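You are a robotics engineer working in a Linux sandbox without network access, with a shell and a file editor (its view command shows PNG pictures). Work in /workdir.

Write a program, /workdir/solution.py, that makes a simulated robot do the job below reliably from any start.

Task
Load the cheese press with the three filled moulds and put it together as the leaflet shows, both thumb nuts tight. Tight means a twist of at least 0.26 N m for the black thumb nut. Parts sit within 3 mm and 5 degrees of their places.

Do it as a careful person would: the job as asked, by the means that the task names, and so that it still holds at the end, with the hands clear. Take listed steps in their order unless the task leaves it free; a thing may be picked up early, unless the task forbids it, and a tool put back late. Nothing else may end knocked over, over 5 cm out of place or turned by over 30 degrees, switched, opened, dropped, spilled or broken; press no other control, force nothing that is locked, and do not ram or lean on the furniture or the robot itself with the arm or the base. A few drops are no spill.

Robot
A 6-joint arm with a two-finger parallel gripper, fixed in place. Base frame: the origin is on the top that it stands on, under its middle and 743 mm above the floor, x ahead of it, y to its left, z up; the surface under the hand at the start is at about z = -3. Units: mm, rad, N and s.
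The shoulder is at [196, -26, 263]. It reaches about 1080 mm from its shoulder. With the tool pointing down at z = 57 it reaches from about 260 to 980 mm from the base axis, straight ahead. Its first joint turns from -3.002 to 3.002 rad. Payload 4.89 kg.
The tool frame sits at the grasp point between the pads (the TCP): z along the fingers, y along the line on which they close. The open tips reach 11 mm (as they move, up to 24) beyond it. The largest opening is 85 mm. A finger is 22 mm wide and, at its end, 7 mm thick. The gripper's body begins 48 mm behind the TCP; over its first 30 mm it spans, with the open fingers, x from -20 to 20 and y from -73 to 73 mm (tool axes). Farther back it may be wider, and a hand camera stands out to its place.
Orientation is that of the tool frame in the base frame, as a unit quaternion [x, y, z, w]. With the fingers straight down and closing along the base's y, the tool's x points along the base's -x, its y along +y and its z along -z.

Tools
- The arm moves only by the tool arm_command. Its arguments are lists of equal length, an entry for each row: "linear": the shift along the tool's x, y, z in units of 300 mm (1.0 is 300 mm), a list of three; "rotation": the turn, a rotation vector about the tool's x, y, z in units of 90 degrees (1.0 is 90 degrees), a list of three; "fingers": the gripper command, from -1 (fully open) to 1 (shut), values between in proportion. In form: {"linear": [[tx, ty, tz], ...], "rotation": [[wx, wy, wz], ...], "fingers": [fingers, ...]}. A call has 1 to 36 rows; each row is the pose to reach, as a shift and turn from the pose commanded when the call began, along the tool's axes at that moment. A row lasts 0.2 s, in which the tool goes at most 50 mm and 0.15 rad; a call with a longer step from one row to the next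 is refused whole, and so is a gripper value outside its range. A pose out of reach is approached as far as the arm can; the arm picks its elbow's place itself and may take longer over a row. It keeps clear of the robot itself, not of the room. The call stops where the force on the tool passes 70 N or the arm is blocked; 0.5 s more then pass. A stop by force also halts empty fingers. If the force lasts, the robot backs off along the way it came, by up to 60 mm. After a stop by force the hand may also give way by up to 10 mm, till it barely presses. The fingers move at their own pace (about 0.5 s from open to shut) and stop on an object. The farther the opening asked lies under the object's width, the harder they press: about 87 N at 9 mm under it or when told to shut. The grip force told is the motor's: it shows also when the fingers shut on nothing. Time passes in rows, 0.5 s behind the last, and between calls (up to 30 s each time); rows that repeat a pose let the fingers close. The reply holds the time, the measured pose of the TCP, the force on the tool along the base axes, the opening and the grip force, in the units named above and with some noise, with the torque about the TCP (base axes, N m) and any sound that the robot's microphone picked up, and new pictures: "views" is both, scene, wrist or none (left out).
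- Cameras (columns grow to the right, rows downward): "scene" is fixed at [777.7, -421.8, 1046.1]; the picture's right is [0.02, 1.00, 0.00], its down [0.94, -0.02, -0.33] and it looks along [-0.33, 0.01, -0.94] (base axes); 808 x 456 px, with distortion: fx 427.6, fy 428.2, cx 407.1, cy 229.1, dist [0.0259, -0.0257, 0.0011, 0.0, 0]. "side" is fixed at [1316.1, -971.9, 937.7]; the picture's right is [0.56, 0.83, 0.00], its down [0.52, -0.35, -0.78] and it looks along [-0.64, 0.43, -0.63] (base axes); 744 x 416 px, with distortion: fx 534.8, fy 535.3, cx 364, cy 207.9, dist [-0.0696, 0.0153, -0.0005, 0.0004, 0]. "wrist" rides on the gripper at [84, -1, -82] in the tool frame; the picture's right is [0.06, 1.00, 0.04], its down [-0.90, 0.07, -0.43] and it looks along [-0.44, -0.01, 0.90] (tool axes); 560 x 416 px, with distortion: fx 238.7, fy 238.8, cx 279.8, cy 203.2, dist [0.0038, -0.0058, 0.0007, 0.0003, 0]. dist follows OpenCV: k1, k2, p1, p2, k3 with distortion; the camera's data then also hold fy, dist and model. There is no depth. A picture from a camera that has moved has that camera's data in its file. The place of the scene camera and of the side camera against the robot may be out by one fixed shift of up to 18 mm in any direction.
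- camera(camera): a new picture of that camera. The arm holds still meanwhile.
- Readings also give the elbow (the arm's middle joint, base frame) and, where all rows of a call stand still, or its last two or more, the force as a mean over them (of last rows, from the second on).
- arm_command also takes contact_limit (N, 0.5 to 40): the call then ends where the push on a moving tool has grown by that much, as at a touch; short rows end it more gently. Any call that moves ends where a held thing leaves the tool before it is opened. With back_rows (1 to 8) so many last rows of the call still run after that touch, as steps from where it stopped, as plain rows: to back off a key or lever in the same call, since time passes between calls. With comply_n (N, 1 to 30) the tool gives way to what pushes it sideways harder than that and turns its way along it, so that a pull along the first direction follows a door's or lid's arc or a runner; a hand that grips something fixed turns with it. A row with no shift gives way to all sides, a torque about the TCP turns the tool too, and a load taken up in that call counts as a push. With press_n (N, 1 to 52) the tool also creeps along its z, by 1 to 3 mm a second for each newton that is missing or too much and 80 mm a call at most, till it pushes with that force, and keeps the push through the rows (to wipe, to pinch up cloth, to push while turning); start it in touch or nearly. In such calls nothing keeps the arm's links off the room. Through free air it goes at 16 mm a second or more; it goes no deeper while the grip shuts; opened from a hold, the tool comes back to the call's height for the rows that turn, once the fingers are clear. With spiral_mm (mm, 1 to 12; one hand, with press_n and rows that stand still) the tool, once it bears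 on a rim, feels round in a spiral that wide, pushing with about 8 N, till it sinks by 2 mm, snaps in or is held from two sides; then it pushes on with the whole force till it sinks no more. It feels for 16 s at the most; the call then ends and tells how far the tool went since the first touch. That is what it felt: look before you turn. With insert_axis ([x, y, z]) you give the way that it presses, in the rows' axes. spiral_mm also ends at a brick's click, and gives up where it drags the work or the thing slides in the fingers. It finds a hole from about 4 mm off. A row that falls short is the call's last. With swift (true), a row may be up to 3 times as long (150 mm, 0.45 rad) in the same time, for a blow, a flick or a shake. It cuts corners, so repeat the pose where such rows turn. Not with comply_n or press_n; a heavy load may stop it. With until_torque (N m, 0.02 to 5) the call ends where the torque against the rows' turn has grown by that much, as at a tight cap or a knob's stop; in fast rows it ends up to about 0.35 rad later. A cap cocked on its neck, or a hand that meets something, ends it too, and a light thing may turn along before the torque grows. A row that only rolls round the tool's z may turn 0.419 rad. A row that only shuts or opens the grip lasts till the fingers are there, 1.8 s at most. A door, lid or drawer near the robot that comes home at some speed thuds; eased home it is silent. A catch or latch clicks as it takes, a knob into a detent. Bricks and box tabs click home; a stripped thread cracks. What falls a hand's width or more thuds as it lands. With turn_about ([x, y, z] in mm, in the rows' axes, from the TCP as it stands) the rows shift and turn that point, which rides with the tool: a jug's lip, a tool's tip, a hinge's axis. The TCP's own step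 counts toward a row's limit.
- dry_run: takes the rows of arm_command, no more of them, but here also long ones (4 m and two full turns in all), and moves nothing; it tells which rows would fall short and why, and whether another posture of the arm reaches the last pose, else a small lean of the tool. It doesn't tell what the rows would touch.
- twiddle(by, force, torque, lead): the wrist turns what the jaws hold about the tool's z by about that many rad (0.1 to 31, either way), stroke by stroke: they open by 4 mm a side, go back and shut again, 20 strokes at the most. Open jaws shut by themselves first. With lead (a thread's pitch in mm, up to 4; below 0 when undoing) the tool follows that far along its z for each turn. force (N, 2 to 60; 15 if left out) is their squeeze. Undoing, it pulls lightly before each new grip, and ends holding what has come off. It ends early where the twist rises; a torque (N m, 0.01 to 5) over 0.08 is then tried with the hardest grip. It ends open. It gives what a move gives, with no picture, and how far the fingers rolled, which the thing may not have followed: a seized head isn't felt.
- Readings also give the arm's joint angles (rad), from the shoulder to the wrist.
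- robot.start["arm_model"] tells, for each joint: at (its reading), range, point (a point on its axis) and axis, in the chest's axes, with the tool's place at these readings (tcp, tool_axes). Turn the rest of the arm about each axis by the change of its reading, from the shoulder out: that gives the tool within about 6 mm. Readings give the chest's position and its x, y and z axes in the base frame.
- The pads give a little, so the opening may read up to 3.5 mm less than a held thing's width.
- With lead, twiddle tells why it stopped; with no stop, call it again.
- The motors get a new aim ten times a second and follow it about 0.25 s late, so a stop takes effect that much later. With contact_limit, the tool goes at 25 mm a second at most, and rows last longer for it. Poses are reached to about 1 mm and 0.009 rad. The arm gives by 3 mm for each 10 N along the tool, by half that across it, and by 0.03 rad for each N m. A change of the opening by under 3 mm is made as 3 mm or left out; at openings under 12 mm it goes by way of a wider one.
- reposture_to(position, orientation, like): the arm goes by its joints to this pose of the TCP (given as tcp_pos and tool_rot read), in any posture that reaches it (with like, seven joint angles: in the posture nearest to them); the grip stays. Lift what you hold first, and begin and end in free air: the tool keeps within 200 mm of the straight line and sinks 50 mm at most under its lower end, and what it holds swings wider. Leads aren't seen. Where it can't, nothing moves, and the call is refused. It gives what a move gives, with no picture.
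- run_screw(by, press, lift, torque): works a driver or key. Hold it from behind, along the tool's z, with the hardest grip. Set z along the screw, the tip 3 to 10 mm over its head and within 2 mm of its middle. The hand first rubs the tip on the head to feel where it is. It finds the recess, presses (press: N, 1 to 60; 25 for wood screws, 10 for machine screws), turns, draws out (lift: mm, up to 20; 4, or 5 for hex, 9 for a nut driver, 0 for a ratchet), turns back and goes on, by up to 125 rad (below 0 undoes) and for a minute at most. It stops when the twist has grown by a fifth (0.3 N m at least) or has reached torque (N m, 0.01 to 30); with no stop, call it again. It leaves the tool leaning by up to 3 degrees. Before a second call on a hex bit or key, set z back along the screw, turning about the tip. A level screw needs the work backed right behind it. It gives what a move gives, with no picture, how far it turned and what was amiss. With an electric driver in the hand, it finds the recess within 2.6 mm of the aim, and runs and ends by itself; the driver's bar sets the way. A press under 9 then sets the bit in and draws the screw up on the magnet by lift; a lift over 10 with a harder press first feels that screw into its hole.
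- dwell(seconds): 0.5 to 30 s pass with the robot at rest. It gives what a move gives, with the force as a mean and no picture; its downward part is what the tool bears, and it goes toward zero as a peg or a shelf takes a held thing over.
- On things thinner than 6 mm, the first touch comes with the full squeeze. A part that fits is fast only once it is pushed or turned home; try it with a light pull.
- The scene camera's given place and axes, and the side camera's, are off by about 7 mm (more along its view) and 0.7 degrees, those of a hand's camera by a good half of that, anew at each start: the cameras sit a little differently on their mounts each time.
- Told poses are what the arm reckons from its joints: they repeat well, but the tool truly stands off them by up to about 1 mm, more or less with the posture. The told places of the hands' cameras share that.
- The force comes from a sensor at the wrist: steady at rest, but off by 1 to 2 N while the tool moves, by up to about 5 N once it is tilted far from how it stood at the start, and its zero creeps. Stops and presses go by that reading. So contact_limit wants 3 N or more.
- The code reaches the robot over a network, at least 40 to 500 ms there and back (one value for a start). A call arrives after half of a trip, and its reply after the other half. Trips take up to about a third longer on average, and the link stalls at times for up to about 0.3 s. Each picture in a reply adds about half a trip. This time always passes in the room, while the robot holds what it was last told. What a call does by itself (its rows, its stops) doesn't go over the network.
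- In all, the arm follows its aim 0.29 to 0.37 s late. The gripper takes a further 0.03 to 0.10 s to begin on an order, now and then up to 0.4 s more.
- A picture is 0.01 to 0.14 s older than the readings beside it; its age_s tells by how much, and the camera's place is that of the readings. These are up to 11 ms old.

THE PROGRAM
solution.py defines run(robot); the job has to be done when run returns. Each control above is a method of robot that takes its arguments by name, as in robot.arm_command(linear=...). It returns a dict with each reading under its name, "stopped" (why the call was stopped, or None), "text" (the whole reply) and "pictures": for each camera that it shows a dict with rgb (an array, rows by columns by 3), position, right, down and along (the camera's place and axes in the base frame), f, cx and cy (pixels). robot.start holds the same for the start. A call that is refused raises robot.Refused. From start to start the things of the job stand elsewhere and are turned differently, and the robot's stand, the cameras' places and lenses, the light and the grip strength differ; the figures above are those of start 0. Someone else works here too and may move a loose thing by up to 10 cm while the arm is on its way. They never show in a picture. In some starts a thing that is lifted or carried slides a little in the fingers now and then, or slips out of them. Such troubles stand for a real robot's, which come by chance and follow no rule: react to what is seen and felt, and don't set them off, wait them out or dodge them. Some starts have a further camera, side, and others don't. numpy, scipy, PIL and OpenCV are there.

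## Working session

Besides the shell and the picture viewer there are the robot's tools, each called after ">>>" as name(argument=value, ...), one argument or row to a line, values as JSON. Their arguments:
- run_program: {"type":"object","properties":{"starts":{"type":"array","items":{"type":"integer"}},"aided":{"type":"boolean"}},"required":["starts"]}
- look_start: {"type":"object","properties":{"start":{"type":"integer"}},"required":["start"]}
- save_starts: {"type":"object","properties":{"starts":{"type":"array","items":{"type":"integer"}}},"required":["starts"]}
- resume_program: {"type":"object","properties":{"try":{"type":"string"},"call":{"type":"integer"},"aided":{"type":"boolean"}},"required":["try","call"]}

Start 0 reads:
time: 0.0
tcp_pos: [114.0, -427.7, 321.8]
tool_rot: [0.0, 1.0, 0.0, 0.0]
wrist_force: [0.0, 0.0, 0.0]
moment: [0.0, 0.0, 0.0]
opening: 85.2
gripper_force: 0.0
joint angles: [-1.761, -0.15, 0.0, 2.03, 1.88, 1.571, -1.761]
elbow: [79.1, 61.1, 683.1]
chest position: [0.1, 0.2, 263.0]
chest axes: [[1.0, 0.0, 0.0], [0.0, 1.0, 0.0], [0.0, 0.0, 1.0]]
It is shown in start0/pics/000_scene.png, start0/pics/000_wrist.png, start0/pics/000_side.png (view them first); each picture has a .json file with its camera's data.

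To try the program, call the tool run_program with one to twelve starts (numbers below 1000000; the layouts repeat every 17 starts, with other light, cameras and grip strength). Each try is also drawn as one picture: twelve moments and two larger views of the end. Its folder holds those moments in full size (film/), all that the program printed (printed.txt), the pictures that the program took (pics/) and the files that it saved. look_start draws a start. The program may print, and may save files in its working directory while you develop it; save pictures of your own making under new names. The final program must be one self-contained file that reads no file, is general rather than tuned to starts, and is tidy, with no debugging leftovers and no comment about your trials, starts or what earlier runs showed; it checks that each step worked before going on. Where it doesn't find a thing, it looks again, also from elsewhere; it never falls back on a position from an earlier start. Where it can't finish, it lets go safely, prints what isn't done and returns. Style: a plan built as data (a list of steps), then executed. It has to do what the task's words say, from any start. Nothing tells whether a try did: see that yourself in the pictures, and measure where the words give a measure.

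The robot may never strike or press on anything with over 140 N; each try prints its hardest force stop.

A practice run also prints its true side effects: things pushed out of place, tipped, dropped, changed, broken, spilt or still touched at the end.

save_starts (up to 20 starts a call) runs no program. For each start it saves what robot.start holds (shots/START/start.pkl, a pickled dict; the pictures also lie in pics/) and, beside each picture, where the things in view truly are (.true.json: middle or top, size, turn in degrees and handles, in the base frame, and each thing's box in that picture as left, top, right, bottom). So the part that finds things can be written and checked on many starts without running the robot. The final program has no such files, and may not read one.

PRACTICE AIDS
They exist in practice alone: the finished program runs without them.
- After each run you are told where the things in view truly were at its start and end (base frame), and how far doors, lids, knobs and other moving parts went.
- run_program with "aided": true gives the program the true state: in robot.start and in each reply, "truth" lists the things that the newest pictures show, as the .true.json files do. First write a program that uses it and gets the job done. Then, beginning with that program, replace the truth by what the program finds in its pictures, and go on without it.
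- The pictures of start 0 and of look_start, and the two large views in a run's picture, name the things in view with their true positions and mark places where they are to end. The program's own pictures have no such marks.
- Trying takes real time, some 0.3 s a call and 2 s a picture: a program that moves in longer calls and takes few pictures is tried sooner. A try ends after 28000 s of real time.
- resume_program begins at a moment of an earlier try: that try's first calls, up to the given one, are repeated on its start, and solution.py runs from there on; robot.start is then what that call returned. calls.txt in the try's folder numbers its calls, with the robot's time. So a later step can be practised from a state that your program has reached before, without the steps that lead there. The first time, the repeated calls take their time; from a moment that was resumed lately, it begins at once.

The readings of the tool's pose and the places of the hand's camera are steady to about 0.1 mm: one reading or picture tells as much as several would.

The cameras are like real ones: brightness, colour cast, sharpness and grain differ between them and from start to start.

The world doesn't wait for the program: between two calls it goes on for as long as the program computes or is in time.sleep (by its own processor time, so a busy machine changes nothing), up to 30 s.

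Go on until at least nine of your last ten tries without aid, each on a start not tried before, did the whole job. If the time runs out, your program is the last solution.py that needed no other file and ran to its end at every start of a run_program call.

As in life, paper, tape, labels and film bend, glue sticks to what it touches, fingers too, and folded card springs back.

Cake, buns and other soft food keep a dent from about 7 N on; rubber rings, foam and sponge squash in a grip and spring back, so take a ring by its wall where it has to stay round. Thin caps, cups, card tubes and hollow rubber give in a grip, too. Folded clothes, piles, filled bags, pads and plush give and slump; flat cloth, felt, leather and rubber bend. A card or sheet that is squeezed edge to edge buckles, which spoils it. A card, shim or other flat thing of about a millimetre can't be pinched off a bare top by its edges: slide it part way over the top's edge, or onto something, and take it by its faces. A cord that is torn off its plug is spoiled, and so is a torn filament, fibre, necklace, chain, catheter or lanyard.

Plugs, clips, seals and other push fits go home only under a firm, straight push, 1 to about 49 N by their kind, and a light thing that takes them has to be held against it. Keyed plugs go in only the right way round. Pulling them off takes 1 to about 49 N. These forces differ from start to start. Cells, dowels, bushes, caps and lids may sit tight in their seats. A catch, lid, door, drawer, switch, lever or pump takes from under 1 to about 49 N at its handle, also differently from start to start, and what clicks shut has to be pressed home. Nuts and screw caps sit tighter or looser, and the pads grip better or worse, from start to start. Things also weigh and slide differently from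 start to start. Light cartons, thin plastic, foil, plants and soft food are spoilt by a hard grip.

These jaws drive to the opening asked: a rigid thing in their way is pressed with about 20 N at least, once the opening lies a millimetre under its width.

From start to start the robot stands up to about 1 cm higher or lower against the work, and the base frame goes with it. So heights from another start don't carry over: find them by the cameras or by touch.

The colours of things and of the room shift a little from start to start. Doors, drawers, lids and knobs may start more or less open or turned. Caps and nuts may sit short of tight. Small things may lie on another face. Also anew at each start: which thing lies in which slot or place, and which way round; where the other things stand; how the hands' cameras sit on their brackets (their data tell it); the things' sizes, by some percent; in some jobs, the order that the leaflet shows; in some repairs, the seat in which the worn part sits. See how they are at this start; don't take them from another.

```bash
cd /workdir; ls -laR . | head -50; cat start0/pics/*.json; nproc; python3 -V
```

```text
.:
total 16
drwxr-xr-x  4 agent agent 4096 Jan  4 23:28 .
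drwxr-xr-x 22 root  root  4096 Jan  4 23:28 ..
drwxr-xr-x  2 agent agent 4096 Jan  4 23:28 pics
drwxr-xr-x  3 agent agent 4096 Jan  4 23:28 start0

./pics:
total 8
drwxr-xr-x 2 agent agent 4096 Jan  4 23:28 .
drwxr-xr-x 4 agent agent 4096 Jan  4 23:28 ..

./start0:
total 12
drwxr-xr-x 3 agent agent 4096 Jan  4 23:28 .
drwxr-xr-x 4 agent agent 4096 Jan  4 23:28 ..
drwxr-xr-x 2 agent agent 4096 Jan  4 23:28 pics

./start0/pics:
total 1164
drwxr-xr-x 2 agent agent   4096 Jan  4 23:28 .
drwxr-xr-x 3 agent agent   4096 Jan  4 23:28 ..
-rw-r--r-- 1 agent agent    270 Jan  1  1970 000_scene.json
-rw-r--r-- 1 agent agent 484878 Jan  1  1970 000_scene.png
-rw-r--r-- 1 agent agent    275 Jan  1  1970 000_side.json
-rw-r--r-- 1 agent agent 441653 Jan  1  1970 000_side.png
-rw-r--r-- 1 agent agent    272 Jan  1  1970 000_wrist.json
-rw-r--r-- 1 agent agent 241490 Jan  1  1970 000_wrist.png
{"position": [777.7, -421.8, 1046.1], "right": [0.0234, 0.9997, 0.0], "down": [0.9441, -0.0221, -0.329], "along": [-0.3289, 0.0077, -0.9443], "f": 427.6, "cx": 407.1, "cy": 229.1, "fy": 428.2, "dist": [0.0259, -0.0257, 0.0011, 0.0, 0], "model": "radial", "age_s": 0.029}{"position": [1316.1, -971.9, 937.7], "right": [0.5584, 0.8296, 0.0], "down": [0.5231, -0.3521, -0.7761], "along": [-0.6438, 0.4334, -0.6306], "f": 534.8, "cx": 364.0, "cy": 207.9, "fy": 535.3, "dist": [-0.0696, 0.0153, -0.0005, 0.0004, 0], "model": "radial", "age_s": 0.052}{"position": [30.4, -428.5, 404.1], "right": [-0.0647, 0.9972, -0.0379], "down": [0.8977, 0.0748, 0.4343], "along": [0.4358, -0.0058, -0.9], "f": 238.7, "cx": 279.8, "cy": 203.2, "fy": 238.8, "dist": [0.0038, -0.0058, 0.0007, 0.0003, 0], "model": "radial", "age_s": 0.034}2
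Python 3.13.15
```

View /workdir/start0/pics/000_scene.png

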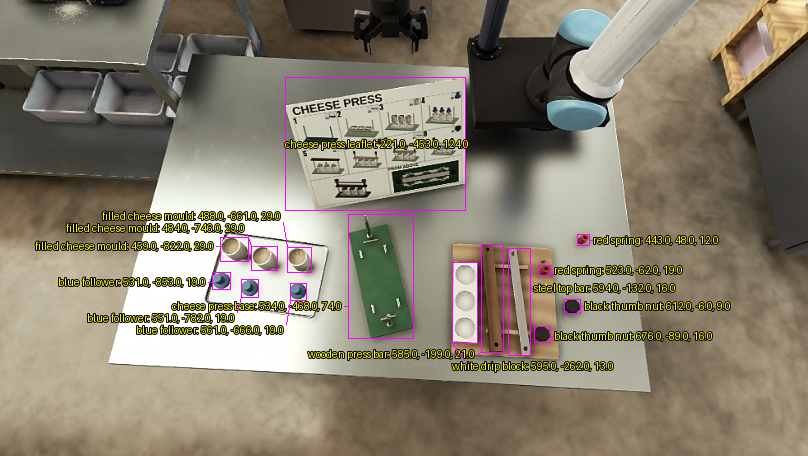

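View /workdir/start0/pics/000_wrist.png

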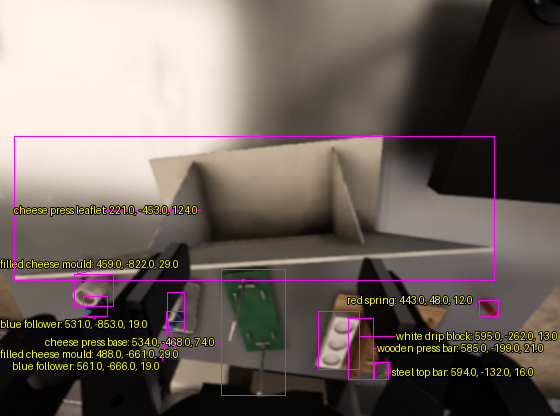

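View /workdir/start0/pics/000_side.png

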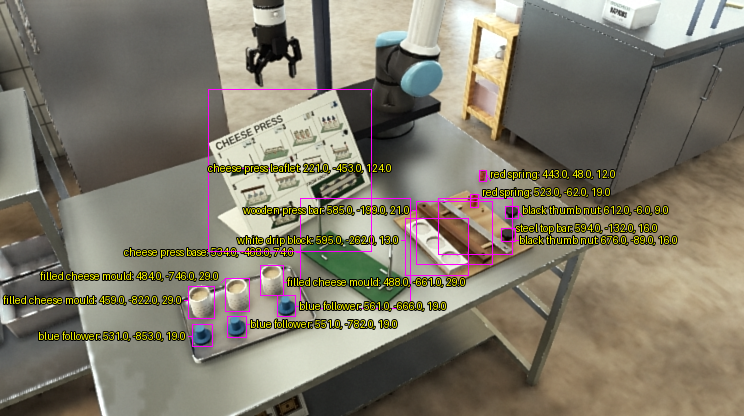

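>>> save_starts(
  starts=[0,1,2,3,4,5,6,7,8,9,10,11,12,13,14,15,16,17,18,19],
)

```text
shots/0: start.pkl, pics/000_scene.true.json, pics/000_wrist.true.json, pics/000_side.true.json
shots/1: start.pkl, pics/000_scene.true.json, pics/000_wrist.true.json, pics/000_side.true.json
shots/2: start.pkl, pics/000_scene.true.json, pics/000_wrist.true.json, pics/000_side.true.json
shots/3: start.pkl, pics/000_scene.true.json, pics/000_wrist.true.json, pics/000_side.true.json
shots/4: start.pkl, pics/000_scene.true.json, pics/000_wrist.true.json, pics/000_side.true.json
shots/5: start.pkl, pics/000_scene.true.json, pics/000_wrist.true.json, pics/000_side.true.json
shots/6: start.pkl, pics/000_scene.true.json, pics/000_wrist.true.json, pics/000_side.true.json
shots/7: start.pkl, pics/000_scene.true.json, pics/000_wrist.true.json, pics/000_side.true.json
shots/8: start.pkl, pics/000_scene.true.json, pics/000_wrist.true.json, pics/000_side.true.json
shots/9: start.pkl, pics/000_scene.true.json, pics/000_wrist.true.json, pics/000_side.true.json
shots/10: start.pkl, pics/000_scene.true.json, pics/000_wrist.true.json, pics/000_side.true.json
shots/11: start.pkl, pics/000_scene.true.json, pics/000_wrist.true.json, pics/000_side.true.json
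shots/12: start.pkl, pics/000_scene.true.json, pics/000_wrist.true.json, pics/000_side.true.json
shots/13: start.pkl, pics/000_scene.true.json, pics/000_wrist.true.json, pics/000_side.true.json
shots/14: start.pkl, pics/000_scene.true.json, pics/000_wrist.true.json, pics/000_side.true.json
shots/15: start.pkl, pics/000_scene.true.json, pics/000_wrist.true.json, pics/000_side.true.json
shots/16: start.pkl, pics/000_scene.true.json, pics/000_wrist.true.json, pics/000_side.true.json
shots/17: start.pkl, pics/000_scene.true.json, pics/000_wrist.true.json, pics/000_side.true.json
shots/18: start.pkl, pics/000_scene.true.json, pics/000_wrist.true.json, pics/000_side.true.json
shots/19: start.pkl, pics/000_scene.true.json, pics/000_wrist.true.json, pics/000_side.true.json
```

```bash
cd /workdir; ls -R shots/0; cat shots/0/pics/000_scene.true.json; python3 -c "
import pickle
d=pickle.load(open('shots/0/start.pkl','rb'))
for k,v in d.items():
    if k=='pictures':
        for c,p in v.items(): print(c,{a:(b if a!='rgb' else b.shape) for a,b in p.items()})
    else: print(k,repr(v))
"; pip list 2>/dev/null
```

```text
shots/0:
pics
start.pkl

shots/0/pics:
000_scene.json
000_scene.png
000_scene.true.json
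000_side.json
000_side.png
000_side.true.json
000_wrist.json
000_wrist.png
000_wrist.true.json
{"time_s": 0.0, "things": [{"name": "cheese press base", "centre": [534.0, -468.0, 74.0], "size": [271.0, 103.0, 154.0], "yaw": -167.0, "tilt": 0, "foot_top_z": [-3.0, 151.0], "box": [348, 214, 413, 338]}, {"name": "filled cheese mould", "centre": [459.0, -822.0, 29.0], "size": [47.0, 47.0, 56.0], "yaw": -68.0, "tilt": 0, "foot_top_z": [1.0, 57.0], "box": [220, 237, 248, 261]}, {"name": "blue follower", "centre": [531.0, -853.0, 19.0], "size": [40.0, 40.0, 35.0], "yaw": 170.0, "tilt": 0, "foot_top_z": [1.0, 36.0], "box": [212, 272, 230, 289]}, {"name": "filled cheese mould", "centre": [484.0, -746.0, 29.0], "size": [47.0, 47.0, 56.0], "yaw": 70.0, "tilt": 0, "foot_top_z": [1.0, 57.0], "box": [251, 246, 277, 270]}, {"name": "blue follower", "centre": [551.0, -782.0, 19.0], "size": [40.0, 40.0, 35.0], "yaw": -124.0, "tilt": 0, "foot_top_z": [1.0, 36.0], "box": [241, 279, 258, 297]}, {"name": "filled cheese mould", "centre": [488.0, -661.0, 29.0], "size": [47.0, 47.0, 56.0], "yaw": 152.0, "tilt": 0, "foot_top_z": [1.0, 57.0], "box": [287, 247, 311, 272]}, {"name": "blue follower", "centre": [561.0, -666.0, 19.0], "size": [40.0, 40.0, 35.0], "yaw": 115.0, "tilt": 0, "foot_top_z": [1.0, 36.0], "box": [290, 283, 306, 300]}, {"name": "wooden press bar", "centre": [585.0, -199.0, 21.0], "size": [257.0, 28.0, 15.0], "yaw": 0.0, "tilt": 0, "foot_top_z": [14.0, 29.0], "box": [481, 244, 503, 352]}, {"name": "steel top bar", "centre": [594.0, -132.0, 16.0], "size": [257.0, 21.0, 6.0], "yaw": -179.0, "tilt": 0, "foot_top_z": [14.0, 19.0], "box": [508, 248, 530, 355]}, {"name": "white drip block", "centre": [595.0, -262.0, 13.0], "size": [190.0, 56.0, 17.0], "yaw": -4.0, "tilt": 0, "foot_top_z":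 [4.0, 21.0], "box": [452, 262, 477, 343]}, {"name": "red spring", "centre": [443.0, 48.0, 12.0], "size": [18.0, 18.0, 30.0], "yaw": 72.0, "tilt": 0, "foot_top_z": [-3.0, 27.0], "box": [577, 234, 589, 245]}, {"name": "red spring", "centre": [523.0, -62.0, 19.0], "size": [18.0, 18.0, 30.0], "yaw": 76.0, "tilt": 0, "foot_top_z": [4.0, 34.0], "box": [539, 265, 550, 275]}, {"name": "black thumb nut", "centre": [612.0, -6.0, 9.0], "size": [34.0, 34.0, 24.0], "yaw": 19.0, "tilt": 0, "foot_top_z": [-3.0, 21.0], "box": [564, 299, 580, 313]}, {"name": "black thumb nut", "centre": [676.0, -89.0, 16.0], "size": [34.0, 34.0, 24.0], "yaw": 25.0, "tilt": 0, "foot_top_z": [4.0, 29.0], "box": [534, 326, 550, 342]}, {"name": "cheese press leaflet", "centre": [221.0, -453.0, 124.0], "size": [404.0, 185.0, 255.0], "yaw": 100.0, "tilt": 0, "foot_top_z": [-3.0, 252.0], "box": [285, 77, 465, 210]}]}stopped None
text 'time: 0.0\ntcp_pos: [114.0, -427.7, 321.8]\ntool_rot: [0.0, 1.0, 0.0, 0.0]\nwrist_force: [0.0, 0.0, 0.0]\nmoment: [0.0, 0.0, 0.0]\nopening: 85.2\ngripper_force: 0.0\njoint angles: [-1.761, -0.15, 0.0, 2.03, 1.88, 1.571, -1.761]\nelbow: [79.1, 61.1, 683.1]\nchest position: [0.1, 0.2, 263.0]\nchest axes: [[1.0, 0.0, 0.0], [0.0, 1.0, 0.0], [0.0, 0.0, 1.0]]'
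time 0.0
tcp_pos [114.0, -427.7, 321.8]
tool_rot [0.0, 1.0, 0.0, 0.0]
wrist_force [0.0, 0.0, 0.0]
moment [0.0, 0.0, 0.0]
opening 85.2
gripper_force 0.0
joint angles [-1.761, -0.15, 0.0, 2.03, 1.88, 1.571, -1.761]
elbow [79.1, 61.1, 683.1]
chest position [0.1, 0.2, 263.0]
chest axes [[1.0, 0.0, 0.0], [0.0, 1.0, 0.0], [0.0, 0.0, 1.0]]
scene {'position': array([ 777.7, -421.8, 1046.1]), 'right': array([0.0234, 0.9997, 0.    ]), 'down': array([ 0.9441, -0.0221, -0.329 ]), 'along': array([-0.3289,  0.0077, -0.9443]), 'f': 427.6, 'cx': 407.1, 'cy': 229.1, 'fy': 428.2, 'dist': array([ 0.0259, -0.0257,  0.0011,  0.    ,  0.    ]), 'model': 'radial', 'age_s': 0.029, 'rgb': (456, 808, 3)}
wrist {'position': array([  30.4, -428.5,  404.1]), 'right': array([-0.0647,  0.9972, -0.0379]), 'down': array([0.8977, 0.0748, 0.4343]), 'along': array([ 0.4358, -0.0058, -0.9   ]), 'f': 238.7, 'cx': 279.8, 'cy': 203.2, 'fy': 238.8, 'dist': array([ 0.0038, -0.0058,  0.0007,  0.0003,  0.    ]), 'model': 'radial', 'age_s': 0.034, 'rgb': (416, 560, 3)}
side {'position': array([1316.1, -971.9,  937.7]), 'right': array([0.5584, 0.8296, 0.    ]), 'down': array([ 0.5231, -0.3521, -0.7761]), 'along': array([-0.6438,  0.4334, -0.6306]), 'f': 534.8, 'cx': 364.0, 'cy': 207.9, 'fy': 535.3, 'dist': array([-0.0696,  0.0153, -0.0005,  0.0004,  0.    ]), 'model': 'radial', 'age_s': 0.052, 'rgb': (416, 744, 3)}
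arm_model {'at': [-1.76121, -0.1501, 0.0, 2.03017, 1.87989, 1.57045, -1.76156], 'range': [[-2.96706, 2.96706], [-1.65806, 1.95477], [0.0, 0.0], [0.03491, 2.86234], [-1.15192, 4.76475], [-2.96706, 2.96706], [-3.05433, 3.05433]], 'point': [[60.0, 0.0, 0.0], [195.5, -26.1, 0.0], [195.5, -26.1, 0.0], [78.9, 61.1, 420.3], [8.2, -305.6, 300.9], [132.9, -329.6, 300.9], [114.0, -427.8, 200.9]], 'axis': [[0.0, 0.0, 1.0], [0.9819, -0.1893, 0.0], [0.0, 0.0, 0.0], [0.9819, -0.1893, 0.0], [-0.9819, 0.1893, 0.0], [0.1893, 0.9819, 0.0002], [0.0004, 0.0002, -1.0]], 'slides': [False, False, False, False, False, False, False], 'tcp': [114.1, -427.7, 58.9], 'tool_axes': [[-1.0, -0.0003, -0.0004], [-0.0003, 1.0, 0.0002], [0.0004, 0.0002, -1.0]]}
```

```bash
cd /workdir; mkdir -p tmp; cat > tmp/mont.py <<'E'
import pickle,numpy as np,cv2,json
ims=[]
for s in range(20):
    d=pickle.load(open(f'shots/{s}/start.pkl','rb'))
    p=d['pictures']['scene']
    print(s,d['tcp_pos'],d['tool_rot'],{c:q['rgb'].shape for c,q in d['pictures'].items()},p['position'],p['f'],d['pictures']['wrist']['position']-d['tcp_pos'],d['pictures']['wrist']['f'],d['pictures']['wrist']['along'])
    im=cv2.resize(p['rgb'],(808,456)).copy()
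    cv2.putText(im,str(s),(10,30),0,1,(255,255,0),2)
    ims.append(im)
for k in range(0,18,6):
    m=np.vstack([np.hstack(ims[k+2*i:k+2*i+2]) for i in range(3)])
    cv2.imwrite(f'tmp/m{k}.png',m[...,::-1])
d=pickle.load(open(f'shots/0/start.pkl','rb'))
cv2.imwrite('tmp/leaf.png',cv2.resize(d['pictures']['scene']['rgb'][70:220,280:470],None,fx=7,fy=7,interpolation=cv2.INTER_CUBIC)[...,::-1])
E
python3 tmp/mont.py
```

```text
0 [114.0, -427.7, 321.8] [0.0, 1.0, 0.0, 0.0] {'scene': (456, 808, 3), 'wrist': (416, 560, 3), 'side': (416, 744, 3)} [ 777.7 -421.8 1046.1] 427.6 [-83.6  -0.8  82.3] 238.7 [ 0.4358 -0.0058 -0.9   ]
1 [749.5, 0.5, 155.4] [0.0, 1.0, 0.0, 0.0] {'scene': (456, 808, 3), 'wrist': (416, 560, 3), 'side': (416, 744, 3)} [ 856.1  -86.1 1459.1] 496.8 [-77.   -2.9  80.1] 247.3 [ 0.3686 -0.0048 -0.9296]
2 [572.0, -171.1, 336.3] [0.0, 1.0, 0.0, 0.0] {'scene': (456, 808, 3), 'wrist': (416, 560, 3), 'side': (416, 744, 3)} [ 679.7 -197.9 1477.1] 626.8 [-80.   -0.9  81.2] 243.9 [ 0.4015  0.0461 -0.9147]
3 [434.3, -322.9, 337.2] [-0.001, 1.0, -0.001, 0.0] {'scene': (456, 808, 3), 'wrist': (416, 560, 3), 'side': (416, 744, 3)} [ 790.1 -548.5 1117.4] 633.1 [-82.2  -3.5  84. ] 251.3 [ 0.3655  0.0282 -0.9304]
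4 [475.0, -53.2, 300.8] [0.001, 1.0, 0.001, 0.001] {'scene': (456, 808, 3), 'wrist': (416, 560, 3), 'side': (416, 744, 3)} [ 962.1 -170.  1029.8] 614.5 [-84.6   2.6  84.8] 226.0 [ 0.3563  0.0503 -0.933 ]
5 [454.1, -152.5, 273.4] [-0.001, 1.0, 0.0, 0.0] {'scene': (456, 808, 3), 'wrist': (416, 560, 3), 'side': (416, 744, 3)} [ 850.7 -277.3 1421.8] 614.5 [-82.2   4.9  81.3] 190.2 [ 0.4099 -0.0601 -0.9101]
6 [117.4, -444.2, 305.5] [0.0, 1.0, 0.0, 0.0] {'scene': (456, 808, 3), 'wrist': (416, 560, 3), 'side': (416, 744, 3)} [ 680.1 -604.8 1035.5] 405.0 [-79.3   3.1  81.7] 231.5 [ 0.4696  0.0492 -0.8815]
7 [335.4, -325.4, 250.2] [0.0, 1.0, 0.0, 0.0] {'scene': (456, 808, 3), 'wrist': (416, 560, 3), 'side': (416, 744, 3)} [ 783.5 -258.6 1068.9] 447.5 [-80.2   2.2  83.1] 238.0 [ 0.3588 -0.048  -0.9321]
8 [615.7, -143.0, 260.6] [-0.002, 1.0, 0.0, 0.001] {'scene': (456, 808, 3), 'wrist': (416, 560, 3), 'side': (416, 744, 3)} [ 799.6 -299.  1476. ] 614.5 [-84.2  -1.3  81.9] 220.9 [ 0.3974  0.0104 -0.9176]
9 [450.9, -228.6, 298.2] [0.0, 1.0, 0.0, 0.0] {'scene': (456, 808, 3), 'wrist': (416, 560, 3), 'side': (416, 744, 3)} [ 816.6 -503.7 1118.8] 542.2 [-84.7   4.1  83.4] 199.2 [ 0.3808 -0.0142 -0.9245]
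10 [144.3, -360.1, 251.2] [-0.001, 1.0, 0.0, 0.0] {'scene': (456, 808, 3), 'wrist': (416, 560, 3), 'side': (416, 744, 3)} [ 469.2 -467.9 1095.7] 582.4 [-82.8  -2.   83.9] 252.9 [ 0.3961 -0.0393 -0.9174]
11 [518.3, -10.8, 257.6] [0.0, 1.0, 0.0, 0.0] {'scene': (456, 808, 3), 'wrist': (416, 560, 3), 'side': (416, 744, 3)} [ 924.9 -383.2 1104. ] 620.6 [-82.4   4.2  78.8] 233.2 [ 0.4439  0.0549 -0.8944]
12 [530.0, 229.1, 284.5] [0.0, 1.0, 0.0, 0.0] {'scene': (456, 808, 3), 'wrist': (416, 560, 3), 'side': (416, 744, 3)} [ 768.4  -24.6 1131.2] 377.6 [-84.4  -3.8  84.6] 213.6 [ 0.4582  0.0344 -0.8882]
13 [426.4, -425.2, 333.1] [0.0, 1.0, 0.002, 0.0] {'scene': (456, 808, 3), 'wrist': (416, 560, 3), 'side': (416, 744, 3)} [ 867.5 -418.8 1016.1] 539.7 [-81.4   0.5  83.3] 236.5 [ 0.4165  0.0498 -0.9078]
14 [284.2, -456.8, 318.3] [0.0, 1.0, 0.0, 0.0] {'scene': (456, 808, 3), 'wrist': (416, 560, 3), 'side': (416, 744, 3)} [ 899.5 -478.  1030.9] 594.7 [-85.9  -3.8  83. ] 215.1 [ 0.3619 -0.0014 -0.9322]
15 [595.6, 31.7, 301.1] [-0.001, 1.0, 0.0, 0.0] {'scene': (456, 808, 3), 'wrist': (416, 560, 3), 'side': (416, 744, 3)} [ 964.8 -597.7 1386.2] 633.1 [-82.3  -5.7  79.4] 197.6 [ 0.4186  0.0682 -0.9056]
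16 [157.0, -600.2, 341.2] [0.0, 1.0, 0.001, 0.0] {'scene': (456, 808, 3), 'wrist': (416, 560, 3), 'side': (416, 744, 3)} [ 656.4 -302.8 1104.7] 394.1 [-77.1   4.1  83.3] 214.3 [ 0.4144 -0.0387 -0.9093]
17 [408.7, -480.5, 250.8] [-0.001, 1.0, 0.0, 0.0] {'scene': (456, 808, 3), 'wrist': (416, 560, 3), 'side': (416, 744, 3)} [ 765.1 -494.5 1086.8] 559.2 [-86.3   3.9  83.6] 238.5 [ 0.4128 -0.0058 -0.9108]
18 [597.3, -62.1, 306.8] [0.0, 1.0, 0.0, 0.0] {'scene': (456, 808, 3), 'wrist': (416, 560, 3), 'side': (416, 744, 3)} [ 853.5 -220.2 1106.5] 614.5 [-76.3   1.5  78.9] 218.5 [ 0.4236 -0.0194 -0.9056]
19 [157.4, -482.8, 242.2] [0.0, 1.0, 0.0, -0.001] {'scene': (456, 808, 3), 'wrist': (416, 560, 3), 'side': (416, 744, 3)} [ 768.2 -574.3 1056.7] 456.6 [-86.1  -3.   83.8] 235.3 [ 0.4898 -0.0501 -0.8704]
```

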